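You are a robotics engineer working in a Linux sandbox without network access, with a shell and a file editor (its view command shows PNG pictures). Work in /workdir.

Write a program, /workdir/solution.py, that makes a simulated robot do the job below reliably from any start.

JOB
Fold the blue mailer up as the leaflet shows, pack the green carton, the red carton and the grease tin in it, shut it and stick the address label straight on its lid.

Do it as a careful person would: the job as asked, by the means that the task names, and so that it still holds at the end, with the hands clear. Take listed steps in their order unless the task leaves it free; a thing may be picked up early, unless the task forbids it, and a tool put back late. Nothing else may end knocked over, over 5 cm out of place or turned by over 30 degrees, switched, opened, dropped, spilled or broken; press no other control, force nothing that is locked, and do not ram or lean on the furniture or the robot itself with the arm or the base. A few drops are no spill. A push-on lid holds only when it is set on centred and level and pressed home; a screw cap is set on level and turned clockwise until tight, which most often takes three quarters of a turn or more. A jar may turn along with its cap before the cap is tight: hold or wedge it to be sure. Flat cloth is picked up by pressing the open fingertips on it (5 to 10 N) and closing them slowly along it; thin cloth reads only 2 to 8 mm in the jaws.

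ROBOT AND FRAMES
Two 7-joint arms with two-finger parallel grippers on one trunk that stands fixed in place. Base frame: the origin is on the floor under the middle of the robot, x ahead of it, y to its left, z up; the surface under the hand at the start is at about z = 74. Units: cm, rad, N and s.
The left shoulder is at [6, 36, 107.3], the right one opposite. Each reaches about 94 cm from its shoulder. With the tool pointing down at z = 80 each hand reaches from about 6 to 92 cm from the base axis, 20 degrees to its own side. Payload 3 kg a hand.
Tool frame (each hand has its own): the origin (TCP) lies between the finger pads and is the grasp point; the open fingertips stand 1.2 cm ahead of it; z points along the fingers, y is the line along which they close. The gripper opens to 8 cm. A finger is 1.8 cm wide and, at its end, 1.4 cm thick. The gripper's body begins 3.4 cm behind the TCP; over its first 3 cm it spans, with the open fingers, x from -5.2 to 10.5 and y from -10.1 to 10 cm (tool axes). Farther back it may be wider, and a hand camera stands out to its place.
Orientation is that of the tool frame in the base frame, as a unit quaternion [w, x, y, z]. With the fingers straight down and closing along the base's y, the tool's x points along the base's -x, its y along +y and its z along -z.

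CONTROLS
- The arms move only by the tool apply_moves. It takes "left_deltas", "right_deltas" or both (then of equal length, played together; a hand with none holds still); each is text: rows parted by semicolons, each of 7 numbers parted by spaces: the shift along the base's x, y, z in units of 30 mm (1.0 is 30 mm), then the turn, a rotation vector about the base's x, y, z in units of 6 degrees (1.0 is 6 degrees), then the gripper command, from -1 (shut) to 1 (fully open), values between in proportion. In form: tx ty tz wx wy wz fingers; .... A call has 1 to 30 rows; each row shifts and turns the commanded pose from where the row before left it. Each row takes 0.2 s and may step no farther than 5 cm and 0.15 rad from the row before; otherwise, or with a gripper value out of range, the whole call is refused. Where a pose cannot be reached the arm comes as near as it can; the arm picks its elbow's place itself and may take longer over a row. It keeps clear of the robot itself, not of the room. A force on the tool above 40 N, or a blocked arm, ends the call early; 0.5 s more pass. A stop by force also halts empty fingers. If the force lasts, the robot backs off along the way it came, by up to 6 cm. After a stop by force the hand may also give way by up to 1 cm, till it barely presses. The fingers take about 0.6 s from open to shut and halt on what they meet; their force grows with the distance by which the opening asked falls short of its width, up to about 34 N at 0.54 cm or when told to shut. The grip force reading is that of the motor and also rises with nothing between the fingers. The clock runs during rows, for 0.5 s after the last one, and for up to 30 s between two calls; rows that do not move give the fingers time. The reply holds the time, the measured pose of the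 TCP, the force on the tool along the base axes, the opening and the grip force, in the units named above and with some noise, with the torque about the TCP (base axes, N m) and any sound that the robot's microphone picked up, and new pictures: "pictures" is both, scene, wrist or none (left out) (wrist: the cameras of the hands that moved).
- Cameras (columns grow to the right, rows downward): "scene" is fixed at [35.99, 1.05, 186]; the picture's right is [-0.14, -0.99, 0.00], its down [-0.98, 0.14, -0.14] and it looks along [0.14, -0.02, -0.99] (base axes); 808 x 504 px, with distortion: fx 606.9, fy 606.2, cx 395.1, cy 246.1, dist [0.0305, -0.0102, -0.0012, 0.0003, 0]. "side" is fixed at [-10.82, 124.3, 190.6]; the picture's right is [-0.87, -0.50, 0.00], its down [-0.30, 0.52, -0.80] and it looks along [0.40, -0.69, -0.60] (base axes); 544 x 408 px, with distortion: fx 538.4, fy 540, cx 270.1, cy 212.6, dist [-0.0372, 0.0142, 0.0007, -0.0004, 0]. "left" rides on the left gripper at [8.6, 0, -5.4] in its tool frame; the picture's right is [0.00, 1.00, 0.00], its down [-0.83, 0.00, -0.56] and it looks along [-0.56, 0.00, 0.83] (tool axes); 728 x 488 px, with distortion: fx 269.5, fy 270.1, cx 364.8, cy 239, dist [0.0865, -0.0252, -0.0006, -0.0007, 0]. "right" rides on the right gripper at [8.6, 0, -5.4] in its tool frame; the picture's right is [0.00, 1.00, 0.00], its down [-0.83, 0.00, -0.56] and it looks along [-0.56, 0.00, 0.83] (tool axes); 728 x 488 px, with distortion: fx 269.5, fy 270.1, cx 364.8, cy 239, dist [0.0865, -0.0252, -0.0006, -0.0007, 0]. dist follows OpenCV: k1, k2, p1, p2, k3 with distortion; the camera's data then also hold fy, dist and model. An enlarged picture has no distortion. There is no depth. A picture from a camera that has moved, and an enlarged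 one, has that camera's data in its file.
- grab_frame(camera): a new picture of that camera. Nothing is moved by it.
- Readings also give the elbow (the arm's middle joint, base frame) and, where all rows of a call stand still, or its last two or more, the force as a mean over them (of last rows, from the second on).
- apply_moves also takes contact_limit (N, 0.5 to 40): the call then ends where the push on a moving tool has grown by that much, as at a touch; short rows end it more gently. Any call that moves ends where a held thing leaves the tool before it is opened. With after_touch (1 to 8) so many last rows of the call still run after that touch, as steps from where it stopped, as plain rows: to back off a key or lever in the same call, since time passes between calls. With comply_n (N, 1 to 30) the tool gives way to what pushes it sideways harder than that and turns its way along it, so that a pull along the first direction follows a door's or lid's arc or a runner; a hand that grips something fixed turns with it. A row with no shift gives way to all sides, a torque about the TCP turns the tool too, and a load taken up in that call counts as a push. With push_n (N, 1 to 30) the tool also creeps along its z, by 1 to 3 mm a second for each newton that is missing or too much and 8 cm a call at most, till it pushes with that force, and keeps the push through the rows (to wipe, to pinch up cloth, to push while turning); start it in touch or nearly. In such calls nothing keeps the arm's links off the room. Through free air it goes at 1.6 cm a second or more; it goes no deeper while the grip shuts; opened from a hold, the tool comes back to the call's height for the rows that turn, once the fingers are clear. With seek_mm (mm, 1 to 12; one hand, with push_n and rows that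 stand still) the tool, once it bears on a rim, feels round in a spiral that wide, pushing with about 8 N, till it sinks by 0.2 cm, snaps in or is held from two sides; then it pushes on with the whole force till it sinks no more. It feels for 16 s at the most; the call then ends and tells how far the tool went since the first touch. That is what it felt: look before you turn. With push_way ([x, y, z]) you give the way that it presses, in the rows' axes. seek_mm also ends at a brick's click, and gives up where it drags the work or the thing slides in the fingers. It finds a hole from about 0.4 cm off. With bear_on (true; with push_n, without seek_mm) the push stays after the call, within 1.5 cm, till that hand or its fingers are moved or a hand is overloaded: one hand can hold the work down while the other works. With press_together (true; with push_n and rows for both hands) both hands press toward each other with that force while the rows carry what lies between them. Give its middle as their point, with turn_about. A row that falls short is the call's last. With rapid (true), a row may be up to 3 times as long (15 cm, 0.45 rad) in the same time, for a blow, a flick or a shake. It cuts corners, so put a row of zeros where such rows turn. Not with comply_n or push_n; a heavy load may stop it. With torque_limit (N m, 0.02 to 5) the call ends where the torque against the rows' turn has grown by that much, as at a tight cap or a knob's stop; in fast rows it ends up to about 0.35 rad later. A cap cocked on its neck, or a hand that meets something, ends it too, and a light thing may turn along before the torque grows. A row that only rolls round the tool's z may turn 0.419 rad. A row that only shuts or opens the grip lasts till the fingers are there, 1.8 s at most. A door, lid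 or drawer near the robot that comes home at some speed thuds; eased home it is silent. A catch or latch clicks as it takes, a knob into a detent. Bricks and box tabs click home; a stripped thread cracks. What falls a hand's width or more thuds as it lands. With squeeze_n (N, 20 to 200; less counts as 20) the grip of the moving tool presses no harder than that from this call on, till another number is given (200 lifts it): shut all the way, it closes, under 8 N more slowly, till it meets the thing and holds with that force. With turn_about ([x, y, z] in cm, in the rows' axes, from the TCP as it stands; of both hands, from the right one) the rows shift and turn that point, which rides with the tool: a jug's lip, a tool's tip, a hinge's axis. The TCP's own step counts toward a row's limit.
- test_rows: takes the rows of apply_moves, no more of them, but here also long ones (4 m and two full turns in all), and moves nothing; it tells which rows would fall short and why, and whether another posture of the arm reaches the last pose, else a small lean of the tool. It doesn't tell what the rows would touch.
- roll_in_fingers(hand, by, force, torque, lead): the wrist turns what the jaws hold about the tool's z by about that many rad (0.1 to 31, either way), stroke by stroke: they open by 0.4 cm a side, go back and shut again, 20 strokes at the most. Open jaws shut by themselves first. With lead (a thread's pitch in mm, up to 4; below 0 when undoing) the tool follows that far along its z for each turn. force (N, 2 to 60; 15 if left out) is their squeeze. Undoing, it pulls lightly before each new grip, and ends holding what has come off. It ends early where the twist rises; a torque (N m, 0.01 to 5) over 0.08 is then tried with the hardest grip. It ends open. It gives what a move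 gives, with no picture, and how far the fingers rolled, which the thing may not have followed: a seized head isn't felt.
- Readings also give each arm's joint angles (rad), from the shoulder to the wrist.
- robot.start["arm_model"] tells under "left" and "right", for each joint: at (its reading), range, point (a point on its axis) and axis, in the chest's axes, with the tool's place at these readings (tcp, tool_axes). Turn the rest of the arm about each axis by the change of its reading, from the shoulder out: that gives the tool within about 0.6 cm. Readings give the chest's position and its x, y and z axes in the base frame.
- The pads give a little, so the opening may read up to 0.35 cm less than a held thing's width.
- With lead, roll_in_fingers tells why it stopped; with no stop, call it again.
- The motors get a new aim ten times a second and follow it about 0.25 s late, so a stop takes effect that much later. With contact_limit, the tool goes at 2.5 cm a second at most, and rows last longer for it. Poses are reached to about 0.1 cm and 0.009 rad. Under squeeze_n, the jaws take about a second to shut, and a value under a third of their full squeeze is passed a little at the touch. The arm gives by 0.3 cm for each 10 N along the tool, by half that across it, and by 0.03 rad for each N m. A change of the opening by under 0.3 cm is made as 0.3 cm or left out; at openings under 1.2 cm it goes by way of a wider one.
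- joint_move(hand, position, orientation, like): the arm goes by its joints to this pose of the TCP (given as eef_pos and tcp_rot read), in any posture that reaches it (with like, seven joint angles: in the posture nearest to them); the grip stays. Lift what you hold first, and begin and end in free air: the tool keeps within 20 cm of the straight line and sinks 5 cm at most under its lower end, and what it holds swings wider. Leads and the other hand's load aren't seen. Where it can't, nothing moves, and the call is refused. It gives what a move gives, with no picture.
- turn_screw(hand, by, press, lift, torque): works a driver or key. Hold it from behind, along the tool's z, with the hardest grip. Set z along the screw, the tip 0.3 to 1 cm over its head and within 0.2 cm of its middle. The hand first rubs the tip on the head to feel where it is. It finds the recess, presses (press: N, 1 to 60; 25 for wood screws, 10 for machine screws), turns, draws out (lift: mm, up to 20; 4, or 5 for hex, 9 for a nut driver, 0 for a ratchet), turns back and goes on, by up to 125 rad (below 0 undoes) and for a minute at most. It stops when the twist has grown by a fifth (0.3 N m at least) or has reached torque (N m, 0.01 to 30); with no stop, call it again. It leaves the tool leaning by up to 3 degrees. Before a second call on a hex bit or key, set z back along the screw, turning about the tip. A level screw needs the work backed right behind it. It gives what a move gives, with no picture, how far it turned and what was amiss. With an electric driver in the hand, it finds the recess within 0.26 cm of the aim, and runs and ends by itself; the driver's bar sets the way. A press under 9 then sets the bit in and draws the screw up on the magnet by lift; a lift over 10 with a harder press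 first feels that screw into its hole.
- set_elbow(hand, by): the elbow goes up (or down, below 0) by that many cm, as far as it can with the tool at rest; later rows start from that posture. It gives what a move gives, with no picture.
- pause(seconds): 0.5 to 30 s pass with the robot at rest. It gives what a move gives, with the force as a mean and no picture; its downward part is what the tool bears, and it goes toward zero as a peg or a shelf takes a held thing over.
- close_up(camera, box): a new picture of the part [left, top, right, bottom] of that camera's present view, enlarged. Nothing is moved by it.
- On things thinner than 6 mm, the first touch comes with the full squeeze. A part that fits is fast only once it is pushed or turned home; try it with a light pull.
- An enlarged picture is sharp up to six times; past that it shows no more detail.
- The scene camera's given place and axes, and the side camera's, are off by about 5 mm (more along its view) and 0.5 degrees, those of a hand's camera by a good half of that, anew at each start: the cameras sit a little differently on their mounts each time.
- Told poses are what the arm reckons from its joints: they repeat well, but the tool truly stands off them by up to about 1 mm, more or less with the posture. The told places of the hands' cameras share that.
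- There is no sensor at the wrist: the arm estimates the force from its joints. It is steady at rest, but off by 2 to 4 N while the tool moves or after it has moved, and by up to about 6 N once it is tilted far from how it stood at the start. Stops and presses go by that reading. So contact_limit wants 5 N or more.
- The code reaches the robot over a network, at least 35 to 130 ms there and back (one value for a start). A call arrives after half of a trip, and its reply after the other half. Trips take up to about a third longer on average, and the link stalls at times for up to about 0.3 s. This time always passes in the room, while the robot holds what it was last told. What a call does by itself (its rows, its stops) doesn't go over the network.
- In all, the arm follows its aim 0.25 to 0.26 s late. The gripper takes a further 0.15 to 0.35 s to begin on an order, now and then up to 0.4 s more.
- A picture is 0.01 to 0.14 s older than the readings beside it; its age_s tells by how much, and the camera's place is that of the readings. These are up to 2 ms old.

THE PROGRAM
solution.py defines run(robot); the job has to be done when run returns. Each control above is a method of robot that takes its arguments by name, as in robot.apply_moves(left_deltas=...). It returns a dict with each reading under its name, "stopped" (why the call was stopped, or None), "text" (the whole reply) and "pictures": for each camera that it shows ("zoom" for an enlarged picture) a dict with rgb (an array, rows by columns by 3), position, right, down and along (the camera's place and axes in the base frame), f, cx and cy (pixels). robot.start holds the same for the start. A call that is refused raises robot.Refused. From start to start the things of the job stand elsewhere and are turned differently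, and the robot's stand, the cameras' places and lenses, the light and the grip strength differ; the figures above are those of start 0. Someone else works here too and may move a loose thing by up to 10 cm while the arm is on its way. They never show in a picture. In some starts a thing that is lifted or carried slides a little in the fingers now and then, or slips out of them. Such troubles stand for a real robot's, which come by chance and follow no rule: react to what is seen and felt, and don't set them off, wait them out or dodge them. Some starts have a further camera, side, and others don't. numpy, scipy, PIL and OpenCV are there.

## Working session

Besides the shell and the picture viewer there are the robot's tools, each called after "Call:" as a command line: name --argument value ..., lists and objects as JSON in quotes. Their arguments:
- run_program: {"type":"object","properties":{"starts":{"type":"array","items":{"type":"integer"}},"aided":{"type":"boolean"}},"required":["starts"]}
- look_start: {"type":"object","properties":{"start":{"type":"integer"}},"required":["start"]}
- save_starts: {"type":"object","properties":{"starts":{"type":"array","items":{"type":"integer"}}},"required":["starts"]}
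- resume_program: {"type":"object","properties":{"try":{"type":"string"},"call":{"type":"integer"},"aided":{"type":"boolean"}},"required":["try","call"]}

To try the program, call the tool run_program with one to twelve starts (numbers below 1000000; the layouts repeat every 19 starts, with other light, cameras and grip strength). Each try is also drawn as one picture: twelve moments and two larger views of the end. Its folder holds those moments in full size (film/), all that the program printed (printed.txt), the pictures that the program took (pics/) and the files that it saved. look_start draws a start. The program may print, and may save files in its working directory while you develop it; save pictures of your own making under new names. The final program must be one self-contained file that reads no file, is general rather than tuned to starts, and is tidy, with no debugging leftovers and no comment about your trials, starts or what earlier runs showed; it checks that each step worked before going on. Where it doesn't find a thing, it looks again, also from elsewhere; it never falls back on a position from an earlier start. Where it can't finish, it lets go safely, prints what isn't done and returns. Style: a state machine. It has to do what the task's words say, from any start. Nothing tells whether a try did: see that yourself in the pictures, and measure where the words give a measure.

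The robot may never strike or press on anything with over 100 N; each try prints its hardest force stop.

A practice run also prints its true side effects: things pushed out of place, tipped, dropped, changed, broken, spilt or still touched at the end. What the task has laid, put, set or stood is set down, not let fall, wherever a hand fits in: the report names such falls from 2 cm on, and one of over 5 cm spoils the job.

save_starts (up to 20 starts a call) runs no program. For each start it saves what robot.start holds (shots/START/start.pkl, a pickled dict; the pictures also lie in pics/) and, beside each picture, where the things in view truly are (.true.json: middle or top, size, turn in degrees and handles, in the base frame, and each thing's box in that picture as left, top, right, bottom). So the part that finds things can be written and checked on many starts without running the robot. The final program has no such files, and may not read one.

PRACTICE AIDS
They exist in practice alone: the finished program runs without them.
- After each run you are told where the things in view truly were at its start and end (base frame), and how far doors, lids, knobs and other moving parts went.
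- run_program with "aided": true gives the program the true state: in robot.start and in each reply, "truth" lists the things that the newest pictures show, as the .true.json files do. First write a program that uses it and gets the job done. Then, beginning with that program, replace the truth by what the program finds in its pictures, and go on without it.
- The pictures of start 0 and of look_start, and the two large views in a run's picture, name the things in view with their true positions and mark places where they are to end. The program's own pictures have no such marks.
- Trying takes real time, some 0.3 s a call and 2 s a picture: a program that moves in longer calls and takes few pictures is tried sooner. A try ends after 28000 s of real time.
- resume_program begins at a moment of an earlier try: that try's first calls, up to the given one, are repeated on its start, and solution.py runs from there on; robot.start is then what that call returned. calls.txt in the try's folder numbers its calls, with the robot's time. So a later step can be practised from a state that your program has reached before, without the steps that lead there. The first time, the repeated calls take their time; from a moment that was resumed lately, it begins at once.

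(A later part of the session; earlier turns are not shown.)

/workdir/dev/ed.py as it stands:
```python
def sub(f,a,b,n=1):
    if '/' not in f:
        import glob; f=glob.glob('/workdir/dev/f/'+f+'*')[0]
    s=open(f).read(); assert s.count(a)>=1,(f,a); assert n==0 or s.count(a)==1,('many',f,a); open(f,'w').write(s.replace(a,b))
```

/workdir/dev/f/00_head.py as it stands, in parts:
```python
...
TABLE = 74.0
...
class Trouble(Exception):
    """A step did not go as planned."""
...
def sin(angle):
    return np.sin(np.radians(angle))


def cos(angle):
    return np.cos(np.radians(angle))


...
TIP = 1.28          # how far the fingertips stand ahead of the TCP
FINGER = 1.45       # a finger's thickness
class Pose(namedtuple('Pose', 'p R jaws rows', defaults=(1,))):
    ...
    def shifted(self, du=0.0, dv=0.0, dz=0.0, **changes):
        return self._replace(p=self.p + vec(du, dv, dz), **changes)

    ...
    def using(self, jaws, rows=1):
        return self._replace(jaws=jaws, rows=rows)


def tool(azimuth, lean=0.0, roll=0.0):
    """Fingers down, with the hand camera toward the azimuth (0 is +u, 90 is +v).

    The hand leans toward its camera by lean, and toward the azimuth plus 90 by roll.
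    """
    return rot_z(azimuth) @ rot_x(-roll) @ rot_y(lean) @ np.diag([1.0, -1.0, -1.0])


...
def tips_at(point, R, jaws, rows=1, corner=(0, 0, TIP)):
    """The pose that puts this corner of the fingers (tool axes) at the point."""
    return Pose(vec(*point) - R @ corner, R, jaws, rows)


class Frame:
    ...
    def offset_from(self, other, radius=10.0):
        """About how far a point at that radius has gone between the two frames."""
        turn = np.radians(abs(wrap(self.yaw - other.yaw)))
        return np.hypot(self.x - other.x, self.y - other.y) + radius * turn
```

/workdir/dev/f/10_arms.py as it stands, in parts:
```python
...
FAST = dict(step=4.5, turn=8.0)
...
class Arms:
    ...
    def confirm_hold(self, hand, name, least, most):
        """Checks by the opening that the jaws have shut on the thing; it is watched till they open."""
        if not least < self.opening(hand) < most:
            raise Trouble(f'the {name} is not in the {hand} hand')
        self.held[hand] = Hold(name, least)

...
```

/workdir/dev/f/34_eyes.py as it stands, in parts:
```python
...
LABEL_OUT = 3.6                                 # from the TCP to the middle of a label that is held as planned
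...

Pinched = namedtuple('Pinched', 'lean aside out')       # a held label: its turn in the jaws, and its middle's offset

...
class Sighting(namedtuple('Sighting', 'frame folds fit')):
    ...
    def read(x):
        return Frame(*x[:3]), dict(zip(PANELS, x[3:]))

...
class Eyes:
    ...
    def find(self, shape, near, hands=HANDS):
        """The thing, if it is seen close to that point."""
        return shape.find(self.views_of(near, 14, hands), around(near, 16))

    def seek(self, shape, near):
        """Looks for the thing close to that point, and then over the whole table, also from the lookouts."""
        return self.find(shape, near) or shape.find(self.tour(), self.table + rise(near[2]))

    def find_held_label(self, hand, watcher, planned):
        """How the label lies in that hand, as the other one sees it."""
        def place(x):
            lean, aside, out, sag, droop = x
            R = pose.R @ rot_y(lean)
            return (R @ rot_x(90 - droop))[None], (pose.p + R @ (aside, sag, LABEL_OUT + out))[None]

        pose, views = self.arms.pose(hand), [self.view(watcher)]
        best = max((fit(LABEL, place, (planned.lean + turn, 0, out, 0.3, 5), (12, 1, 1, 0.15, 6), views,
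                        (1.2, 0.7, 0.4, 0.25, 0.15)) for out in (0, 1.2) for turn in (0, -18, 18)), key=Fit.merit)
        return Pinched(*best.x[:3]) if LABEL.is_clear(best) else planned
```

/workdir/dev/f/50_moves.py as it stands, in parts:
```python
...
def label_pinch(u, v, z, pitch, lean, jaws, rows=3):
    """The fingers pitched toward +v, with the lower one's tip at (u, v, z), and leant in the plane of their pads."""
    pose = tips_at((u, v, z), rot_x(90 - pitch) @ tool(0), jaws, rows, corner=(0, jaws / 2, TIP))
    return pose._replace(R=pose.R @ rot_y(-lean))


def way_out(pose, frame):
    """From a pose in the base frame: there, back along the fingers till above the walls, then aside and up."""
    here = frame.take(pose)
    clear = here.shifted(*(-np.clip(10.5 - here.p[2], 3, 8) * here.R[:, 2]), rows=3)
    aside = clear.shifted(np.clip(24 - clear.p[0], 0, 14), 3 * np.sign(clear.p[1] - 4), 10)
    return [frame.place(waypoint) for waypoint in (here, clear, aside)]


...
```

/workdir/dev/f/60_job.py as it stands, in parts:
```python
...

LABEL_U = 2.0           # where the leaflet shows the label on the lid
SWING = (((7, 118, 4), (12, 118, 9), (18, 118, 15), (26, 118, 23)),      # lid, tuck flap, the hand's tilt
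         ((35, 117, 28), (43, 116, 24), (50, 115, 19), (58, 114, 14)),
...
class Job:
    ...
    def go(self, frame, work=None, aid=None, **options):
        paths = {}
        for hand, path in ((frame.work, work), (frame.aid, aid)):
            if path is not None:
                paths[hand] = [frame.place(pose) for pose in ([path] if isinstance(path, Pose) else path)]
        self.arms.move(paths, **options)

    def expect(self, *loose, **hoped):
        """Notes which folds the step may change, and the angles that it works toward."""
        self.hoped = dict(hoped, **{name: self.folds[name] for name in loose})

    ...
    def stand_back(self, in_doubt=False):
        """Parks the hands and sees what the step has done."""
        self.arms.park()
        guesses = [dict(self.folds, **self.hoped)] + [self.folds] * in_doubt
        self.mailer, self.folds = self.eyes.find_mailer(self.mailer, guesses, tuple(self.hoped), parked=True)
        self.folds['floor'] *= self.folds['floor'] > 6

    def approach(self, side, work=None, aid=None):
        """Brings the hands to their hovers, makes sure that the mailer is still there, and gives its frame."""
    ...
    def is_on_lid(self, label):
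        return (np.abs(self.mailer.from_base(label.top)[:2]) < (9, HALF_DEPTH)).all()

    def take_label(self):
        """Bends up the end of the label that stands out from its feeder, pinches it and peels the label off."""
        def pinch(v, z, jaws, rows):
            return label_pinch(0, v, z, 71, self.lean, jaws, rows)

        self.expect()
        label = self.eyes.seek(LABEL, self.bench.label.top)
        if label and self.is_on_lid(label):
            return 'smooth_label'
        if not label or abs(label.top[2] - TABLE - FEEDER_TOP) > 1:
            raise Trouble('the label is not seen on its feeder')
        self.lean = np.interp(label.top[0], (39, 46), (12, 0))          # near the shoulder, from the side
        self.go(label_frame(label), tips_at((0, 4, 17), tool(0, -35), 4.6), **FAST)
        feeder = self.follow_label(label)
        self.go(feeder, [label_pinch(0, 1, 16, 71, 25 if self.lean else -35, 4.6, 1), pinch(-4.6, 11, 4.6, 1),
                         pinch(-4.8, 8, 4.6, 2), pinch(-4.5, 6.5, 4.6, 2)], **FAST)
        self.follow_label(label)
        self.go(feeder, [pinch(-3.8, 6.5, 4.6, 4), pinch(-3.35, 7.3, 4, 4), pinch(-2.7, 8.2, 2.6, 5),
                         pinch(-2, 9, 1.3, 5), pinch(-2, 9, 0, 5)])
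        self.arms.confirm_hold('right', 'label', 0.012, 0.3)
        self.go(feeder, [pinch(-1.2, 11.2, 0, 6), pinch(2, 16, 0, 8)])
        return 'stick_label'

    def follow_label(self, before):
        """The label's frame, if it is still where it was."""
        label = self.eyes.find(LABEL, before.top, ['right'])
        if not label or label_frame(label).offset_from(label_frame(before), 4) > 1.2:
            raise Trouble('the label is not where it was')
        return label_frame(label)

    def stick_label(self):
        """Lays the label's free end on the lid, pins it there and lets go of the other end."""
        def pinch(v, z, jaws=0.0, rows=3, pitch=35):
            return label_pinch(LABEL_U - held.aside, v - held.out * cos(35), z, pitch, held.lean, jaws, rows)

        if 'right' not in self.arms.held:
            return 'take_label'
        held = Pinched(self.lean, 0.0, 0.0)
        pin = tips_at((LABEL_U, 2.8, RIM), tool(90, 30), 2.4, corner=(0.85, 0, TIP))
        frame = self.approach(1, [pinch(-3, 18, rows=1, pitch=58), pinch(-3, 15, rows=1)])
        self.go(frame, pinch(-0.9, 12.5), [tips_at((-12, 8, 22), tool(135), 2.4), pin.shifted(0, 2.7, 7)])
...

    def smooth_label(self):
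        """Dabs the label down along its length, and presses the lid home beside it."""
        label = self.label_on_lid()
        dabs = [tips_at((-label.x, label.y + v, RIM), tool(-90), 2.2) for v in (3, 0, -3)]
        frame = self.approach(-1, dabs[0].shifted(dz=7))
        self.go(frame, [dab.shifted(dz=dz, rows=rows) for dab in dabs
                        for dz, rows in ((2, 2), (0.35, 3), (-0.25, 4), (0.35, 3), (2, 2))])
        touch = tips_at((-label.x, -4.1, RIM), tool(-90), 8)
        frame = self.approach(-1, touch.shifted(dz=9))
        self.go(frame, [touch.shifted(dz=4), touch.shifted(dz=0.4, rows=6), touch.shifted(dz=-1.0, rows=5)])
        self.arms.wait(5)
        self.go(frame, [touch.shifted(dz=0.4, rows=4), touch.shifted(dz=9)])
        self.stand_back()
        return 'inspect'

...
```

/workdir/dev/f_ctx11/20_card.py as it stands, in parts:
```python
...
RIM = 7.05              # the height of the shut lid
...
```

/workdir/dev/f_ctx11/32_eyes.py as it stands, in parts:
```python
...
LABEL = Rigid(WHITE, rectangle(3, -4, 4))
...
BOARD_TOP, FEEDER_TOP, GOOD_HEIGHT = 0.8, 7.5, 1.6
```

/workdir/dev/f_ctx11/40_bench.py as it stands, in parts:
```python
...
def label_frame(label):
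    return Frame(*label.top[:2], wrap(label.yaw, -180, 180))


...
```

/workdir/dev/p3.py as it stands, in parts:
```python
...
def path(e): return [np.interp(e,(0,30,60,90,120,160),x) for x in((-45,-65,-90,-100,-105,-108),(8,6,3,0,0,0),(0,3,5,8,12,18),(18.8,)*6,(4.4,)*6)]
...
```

```bash
cd /workdir && python3 - <<'EOF'
import sys; sys.path.insert(0,'dev')
from ed import sub
s=open('dev/f/60_job.py').read()
a=s.index("    def take_label(self):"); b=s.index("    def smooth_label(")
s=s[:a]+'''    def take_label(self):
        """Bends up the end of the label that stands out from its feeder, pinches it and peels the label off."""
        def pinch(v, z, jaws, rows):
            return label_pinch(0, v, z, 58, self.lean, jaws, rows)

        self.expect()
        label = self.eyes.seek(LABEL, self.bench.label.top)
        if label and self.is_on_lid(label):
            return 'smooth_label'
        if not label or abs(label.top[2] - TABLE - FEEDER_TOP) > 1:
            raise Trouble('the label is not seen on its feeder')
        # Close to the shoulder the hand has to come in from the side; after a failure it takes the other way.
        self.lean = 35.0 * ((label.top[0] < 43.5) == self.visits['take_label'] % 2)
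        self.go(label_frame(label), tips_at((0, 4, 17), tool(0, -35), 3), **FAST)
        feeder = self.follow_label(label)
        self.go(feeder, [label_pinch(0, 1, 16, 58, self.lean or -35, 3, 1), pinch(-4.6, 11, 3, 1)], **FAST)
        self.follow_label(label)
        self.go(feeder, [pinch(-4.8, 8, 3, 2), pinch(-4.5, 6.3, 3.2, 2), pinch(-3.5, 6.3, 3.2, 4),
                         pinch(-3.3, 7.2, 2.4, 4), pinch(-2.75, 8.1, 1.6, 4), pinch(-2.05, 8.75, 1.3, 4),
                         pinch(-2.05, 8.75, 0, 5)])
        self.arms.confirm_hold('right', 'label', 0.012, 0.3)
        self.go(feeder, [pinch(-1.4, 11, 0, 6), pinch(2, 16, 0, 8)])
        return 'stick_label'

    def follow_label(self, before):
        """The label's frame, if it is still where it was."""
        label = self.eyes.find(LABEL, before.top, ['right'])
        if not label or label_frame(label).offset_from(label_frame(before), 4) > 1.2:
            raise Trouble('the label is not where it was')
        return label_frame(label)

    def stick_label(self):
        """Lays the label's free end on the lid, pins it there and lets go of the other end."""
        if 'right' not in self.arms.held:
            return 'take_label'
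        held, pitch = Pinched(self.lean, 0.0, 0.0, 5.0), 35 + 0.43 * self.lean
        shown = label_pinch(LABEL_U, -4, 13.5, pitch, held.lean, 0)
        watch = tips_at((LABEL_U, 5.5, 14), tool(90, 30), 2.4)
        pin = tips_at((LABEL_U, 3, RIM), tool(90, 35), 2.4, corner=(0.85, 0, TIP))
        frame = self.approach(1, [label_pinch(LABEL_U, -4, 18, 58, held.lean, 0, 1), shown])
        self.go(frame, aid=[tips_at((-12, 8, 22), tool(135), 2.4), watch])
        held = self.eyes.find_held_label('right', 'left', held)
        lay, leave = label_laid(held, pitch)
        self.go(frame, aid=pin.shifted(0, 3, 3))
        frame = self.approach(1, lay[0].shifted(dz=1.3))
        self.go(frame, lay[:2])
        del self.arms.held['right']                             # from here on the glue holds it
        self.go(frame, lay[2:])
        self.go(frame, aid=[pin.shifted(dz=1, rows=3), pin.shifted(dz=0.2, rows=3), pin.shifted(dz=-0.35, rows=6)])
        self.go(frame, leave)
        self.go(frame, [leave[-1].shifted(0, -3, 5), tips_at((16, -6, 22), tool(0), 1.5)],
                [pin.shifted(dz=1, rows=3), pin.shifted(dz=7)])
        self.stand_back()
        return 'smooth_label'

'''+s[b:]
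s=s.replace('''LABEL_U = 2.0           # where the leaflet shows the label on the lid
''','')
open('dev/f/60_job.py','w').write(s)
sub('50','''def way_out(''','''def label_laid(held, pitch):
    """The way of a hand that sets the label's far end on the lid and swings down round it; and its way off."""
    length, slope = LABEL_OUT + held.out + 4 - TIP, pitch + held.droop
    lowest = np.degrees(np.arcsin((FINGER * cos(pitch) + 0.25) / length))
    lay = []
    for share in (0, 0.35, 0.7, 1):
        angle = slope + share * (lowest - slope)
        chord = length * (1 - np.radians(slope - angle) ** 2 / 10) - 0.15 * share
        v, z = 4.1 - chord * cos(angle), RIM + chord * sin(angle)
        lay.append(label_pinch(LABEL_U - held.aside, v, z, pitch, held.lean, 0, 4))
    loose = label_pinch(LABEL_U - held.aside, v, z, pitch, held.lean, 1.5)
    return lay, [loose.using(1.5, 7)] + [loose.shifted(0, -back, back / 20) for back in (0.5, 1.2, 2.2, 4)]


def way_out(''')
sub('20','''END = {''','''LABEL_U = 2.0           # where the leaflet shows the label on the lid
END = {''')
sub('34',"""'lean aside out')       # a held label: its turn in the jaws, and its middle's offset""","""'lean aside out droop')     # a held label: its turn, its middle's offset, its bend""")
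sub('34','lean, aside, out, sag, droop = x','lean, aside, out, droop, sag = x')
sub('34','(planned.lean + turn, 0, out, 0.3, 5), (12, 1, 1, 0.15, 6)','(planned.lean + turn, 0, out, planned.droop, 0.3), (12, 1, 1, 4, 0.15)')
sub('34','best.x[:3]) if LABEL','best.x[:4]) if LABEL')
EOF
python3 dev/res.py runs/096_start20 333
```

```text
take_label 333 [55.1, -0.08, -90.69]
```

Call:
resume_program --try "096_start20" --call 333 --aided true

```text
start 20: the program ran to its end; ended at 738 s after 57 calls; force stops 0; side effects: none; picture: runs/103_start20/film.png
truly, at the start (base frame, cm): blue mailer middle [43.3, -1.0, 74.1], turned -92.0 degrees; green carton middle [49.1, 29.9, 75.6], turned -87.0 degrees; blue mailer inside top [43.7, -1.0, 74.3], turned -92.0 degrees; red carton middle [41.3, 29.6, 75.6], turned -87.0 degrees; grease tin middle [33.7, 29.2, 75.6], turned -87.0 degrees; address label middle [39.4, -39.8, 81.5], turned -73.0 degrees; blue mailer left inner wall middle [44.2, 19.8, 74.1], turned to 0.0 degrees (shut 90.0, open 0.0); order board middle [41.1, 29.6, 74.4], turned -87.0 degrees; blue mailer left wall top middle [44.0, 16.0, 74.1], turned to 0.0 degrees (shut 90.0, open 0.0); blue mailer left outer wall middle [43.9, 12.3, 74.1], turned to -0.0 degrees (shut 90.0, open 0.0); blue mailer left back ear middle [52.8, 10.6, 74.1], turned to 0.0 degrees (shut 90.0, open 0.0); blue mailer left lid wing middle [61.8, 9.5, 74.1], turned to 0.0 degrees (shut 90.0, open 0.0); blue mailer right lid wing middle [60.9, -13.0, 74.1], turned to 0.0 degrees (shut 90.0, open 0.0); blue mailer left front ear middle [34.9, 11.3, 74.1], turned to -0.0 degrees (shut 90.0, open 0.0); blue mailer right back ear middle [51.8, -13.4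, 74.1], turned to 0.0 degrees (shut 90.0, open 0.0); blue mailer lid middle [61.3, -1.8, 74.1], turned to -0.0 degrees (shut 90.0, open 0.0)
truly, at the end (base frame, cm): blue mailer middle [55.3, 0.0, 74.1], turned -90.0 degrees; address label middle [55.1, -2.2, 81.0], turned -91.0 degrees; label feeder middle [43.5, -38.6, 77.7], turned -73.0 degrees; orange towel middle [59.7, 51.0, 75.9], its own corners [[56.8, 46.2, 74.3], [51.1, 54.6, 74.3], [54.7, 55.9, 78.0], [72.1, 42.6, 74.3]], 36% lying open; order board middle [41.1, 29.6, 74.4], turned -87.0 degrees; blue mailer left wall top middle [55.3, 9.6, 81.1], turned to 80.7 degrees (shut 90.0, open 0.0); blue mailer right wall top middle [55.2, -9.5, 81.1], turned to 81.9 degrees (shut 90.0, open 0.0); teal swim shirt middle [63.7, -62.9, 77.2], its own corners (two of the hem, then the upper outer ends) [[71.6, -62.4, 74.1], [64.4, -63.3, 74.1], [58.8, -53.1, 74.1], [69.2, -70.6, 74.1]], the middle of its top edge [55.3, -60.7, 74.5], 21% lying open; blue mailer left outer wall middle [55.3, 9.9, 77.6], turned to 89.7 degrees (shut 90.0, open 0.0); blue mailer right outer wall middle [55.2, -9.8, 77.6], turned to 89.7 degrees (shut 90.0, open 0.0); blue mailer left inner wall middle [55.3, 9.2, 77.8], turned to 98.6 degrees (shut 90.0, open 0.0); blue mailer right inner wall middle [55.2, -9.1, 77.8], turned to 97.4 degrees (shut 90.0, open 0.0); blue mailer right lid wing middle [55.4, -8.5, 78.3], turned to 92.5 degrees (shut 90.0, open 0.0); blue mailer left lid wing middle [55.5, 8.6, 78.3], turned to 94.3 degrees (shut 90.0, open 0.0); blue mailer left front ear middle [52.2, 9.6, 77.5], turned to 89.5 degrees (shut 90.0, open 0.0); blue mailer right front ear middle [52.0, -9.4, 77.5], turned to 89.5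 degrees (shut 90.0, open 0.0)
truly, parts that move: blue mailer left inner wall turns from 90 (shut) to 0 (open) degrees: 0 at the start, 0 to 98.6 on the way, 98.6 at the end; blue mailer left wall top turns from 90 (shut) to 0 (open) degrees: 0 at the start, 0 to 80.7 on the way, 80.7 at the end; blue mailer left outer wall turns from 90 (shut) to 0 (open) degrees: -0 at the start, -0 to 89.7 on the way, 89.7 at the end; blue mailer left back ear turns from 90 (shut) to 0 (open) degrees: 0 at the start, 0 to 89.5 on the way, 89.5 at the end; blue mailer left lid wing turns from 90 (shut) to 0 (open) degrees: 0 at the start, 0 to 94.3 on the way, 94.3 at the end; blue mailer right lid wing turns from 90 (shut) to 0 (open) degrees: 0 at the start, 0 to 92.5 on the way, 92.5 at the end; blue mailer left front ear turns from 90 (shut) to 0 (open) degrees: -0 at the start, -0 to 89.5 on the way, 89.5 at the end; blue mailer right back ear turns from 90 (shut) to 0 (open) degrees: 0 at the start, 0 to 89.5 on the way, 89.5 at the end
```

```bash
cd /workdir && grep -v '^STATE\|^CAL' runs/103_start20/log.txt | cut -c1-200 | head -50
```

```text
== take_label call 1
      FIND address label 3 (array([ 39.3 , -39.86,  81.6 ]), np.float64(-73.3)) ([39.4, -39.8, 81.5], -73.0, 0)
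#5 t=660 take_label:1697 | r e0.07 F0,1,0 o2.97 el6,-35 
      FIND address label 2 (array([ 39.3 , -39.86,  81.7 ]), np.float64(-73.4)) ([39.4, -39.8, 81.5], -73.0, 0)
#8 t=663 take_label:1699 | r e0.06 F-1,-2,1 o2.97 el-4,-56 
      FIND address label 2 (array([ 39.29, -39.96,  81.55]), np.float64(-73.3)) ([39.4, -39.8, 81.5], -73.0, 0)
#11 t=669 take_label:1701 | r e0.04 F0,-2,0 o0.03 el0,-59 
#12 t=673 take_label:1705 | r e0.04 F-2,-2,0 o0.03 el-2,-57 
== stick_label call 12
#13 t=676 approach:1253 | r e0.04 F-2,-2,0 o0.03 el7,-13 
      LOOK approach:1254<stick_label:1723 [54.98, -0.2, -90.89] d=0.21 s=0.63 ERR=0.25 | 
#17 t=681 stick_label:1724 | l e0.09 F2,2,4 o2.46 el32,21 
      HELD [35.  0.  0.  5.] (array([0.06, 0.21, 3.23]), -90.0, 53)
#19 t=682 stick_label:1727 | l e0.06 F2,2,4 o2.46 el33,21 
#20 t=684 approach:1253 | r e0.07 F-3,-2,-1 o0.03 el9,-12 
      LOOK approach:1254<stick_label:1728 [54.93, -0.22, -90.66] d=0.09 s=0.47 ERR=0.25 | 
#24 t=687 stick_label:1729 | r e0.03 F-1,-1,1 o0.03 el9,-10 
#25 t=689 stick_label:1731 | r e0.08 F-1,-2,0 o0.03 el9,-9 
#26 t=692 stick_label:1732 | l e0.39 F-2,5,15 o2.43 el32,21 
#27 t=696 stick_label:1733 | r e0.07 F-1,-1,-1 o1.54 el6,-10 
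#28 t=699 stick_label:1734 | l e0.10 F2,2,2 o2.46 el31,22 | r e0.08 F-2,2,1 o1.54 el5,-21 
#29 t=702 stand_back:1245 | l e0.11 F-2,1,2 o2.46 el12,37 | r e0.07 F-1,0,1 o1.54 el12,-34 
#30 t=706 joint_move | r e0.06 F-2,0,0 o1.54 el12,-37 
   straighten right [ 1.97  0.1  -2.15  2.11  0.49  1.21 -1.97] [-0.07 -0.05 -0.09  2.12  0.41  1.18 -1.91]
      LOOK stand_back:1247<stick_label:1736 [55.22, 0.03, -90.51] d=0.40 s=0.85 ERR=0.05 | 
== smooth_label call 33
      FIND address label 3 (array([55.06, -2.3 , 81.06]), np.float64(-90.4)) ([55.1, -2.2, 81.0], -91.0, 2)
      STUCK [ 2.33 -0.13  7.06  0.12]
#37 t=711 approach:1253 | l e0.04 F0,3,1 o2.16 el23,21 
      LOOK approach:1254<smooth_label:1743 [55.19, 0.06, -90.44] d=0.05 s=0.57 ERR=0.03 | 
#41 t=718 smooth_label:1744 | l e0.04 F3,3,3 o2.16 el22,20 
#42 t=721 smooth_label:1744 | l e0.06 F0,1,0 o2.16 el21,20 
#43 t=723 approach:1253 | l e0.04 F-1,0,2 o7.97 el19,23 
      LOOK approach:1254<smooth_label:1747 [55.35, 0.06, -90.96] d=0.25 s=0.74 ERR=0.22 | 
#47 t=726 smooth_label:1748 | l e0.67 F-2,4,14 o7.97 el22,19 
#48 t=732 pause 
#49 t=734 smooth_label:1750 | l e0.01 F2,1,0 o7.97 el19,23 
#50 t=737 stand_back:1245 | l e0.10 F-2,2,0 o7.97 el12,37 | r e0.07 F-1,-2,0 o1.54 el12,-37 
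      LOOK stand_back:1247<smooth_label:1751 [55.26, -0.01, -90.57] d=0.18 s=0.86 ERR=0.08 | 
== inspect call 53
      FIND address label 3 (array([55.11, -2.34, 81.07]), np.float64(-90.4)) ([55.1, -2.2, 81.0], -91.0, 2)
      STUCK [ 2.33 -0.13  7.07  0.16]
```

```bash
cd /workdir; ls dev/f; wc -l dev/f/*.py; cat dev/mk.sh
```

```text
00_head.py
10_arms.py
20_card.py
30_sight.py
32_eyes.py
34_eyes.py
40_bench.py
50_moves.py
60_job.py
90_dev.py
91_truth.py
92_res.py
x1.py
x2.py
x3.py
   139 dev/f/00_head.py
   164 dev/f/10_arms.py
    87 dev/f/20_card.py
   259 dev/f/30_sight.py
    75 dev/f/32_eyes.py
   191 dev/f/34_eyes.py
    74 dev/f/40_bench.py
   184 dev/f/50_moves.py
   638 dev/f/60_job.py
    72 dev/f/90_dev.py
    55 dev/f/91_truth.py
    32 dev/f/92_res.py
    17 dev/f/x1.py
    18 dev/f/x2.py
    17 dev/f/x3.py
  2022 total
#!/bin/bash
cd /workdir/dev/f; cat [0-6]*.py "$@" > /workdir/solution.py; python3 -m py_compile /workdir/solution.py
```

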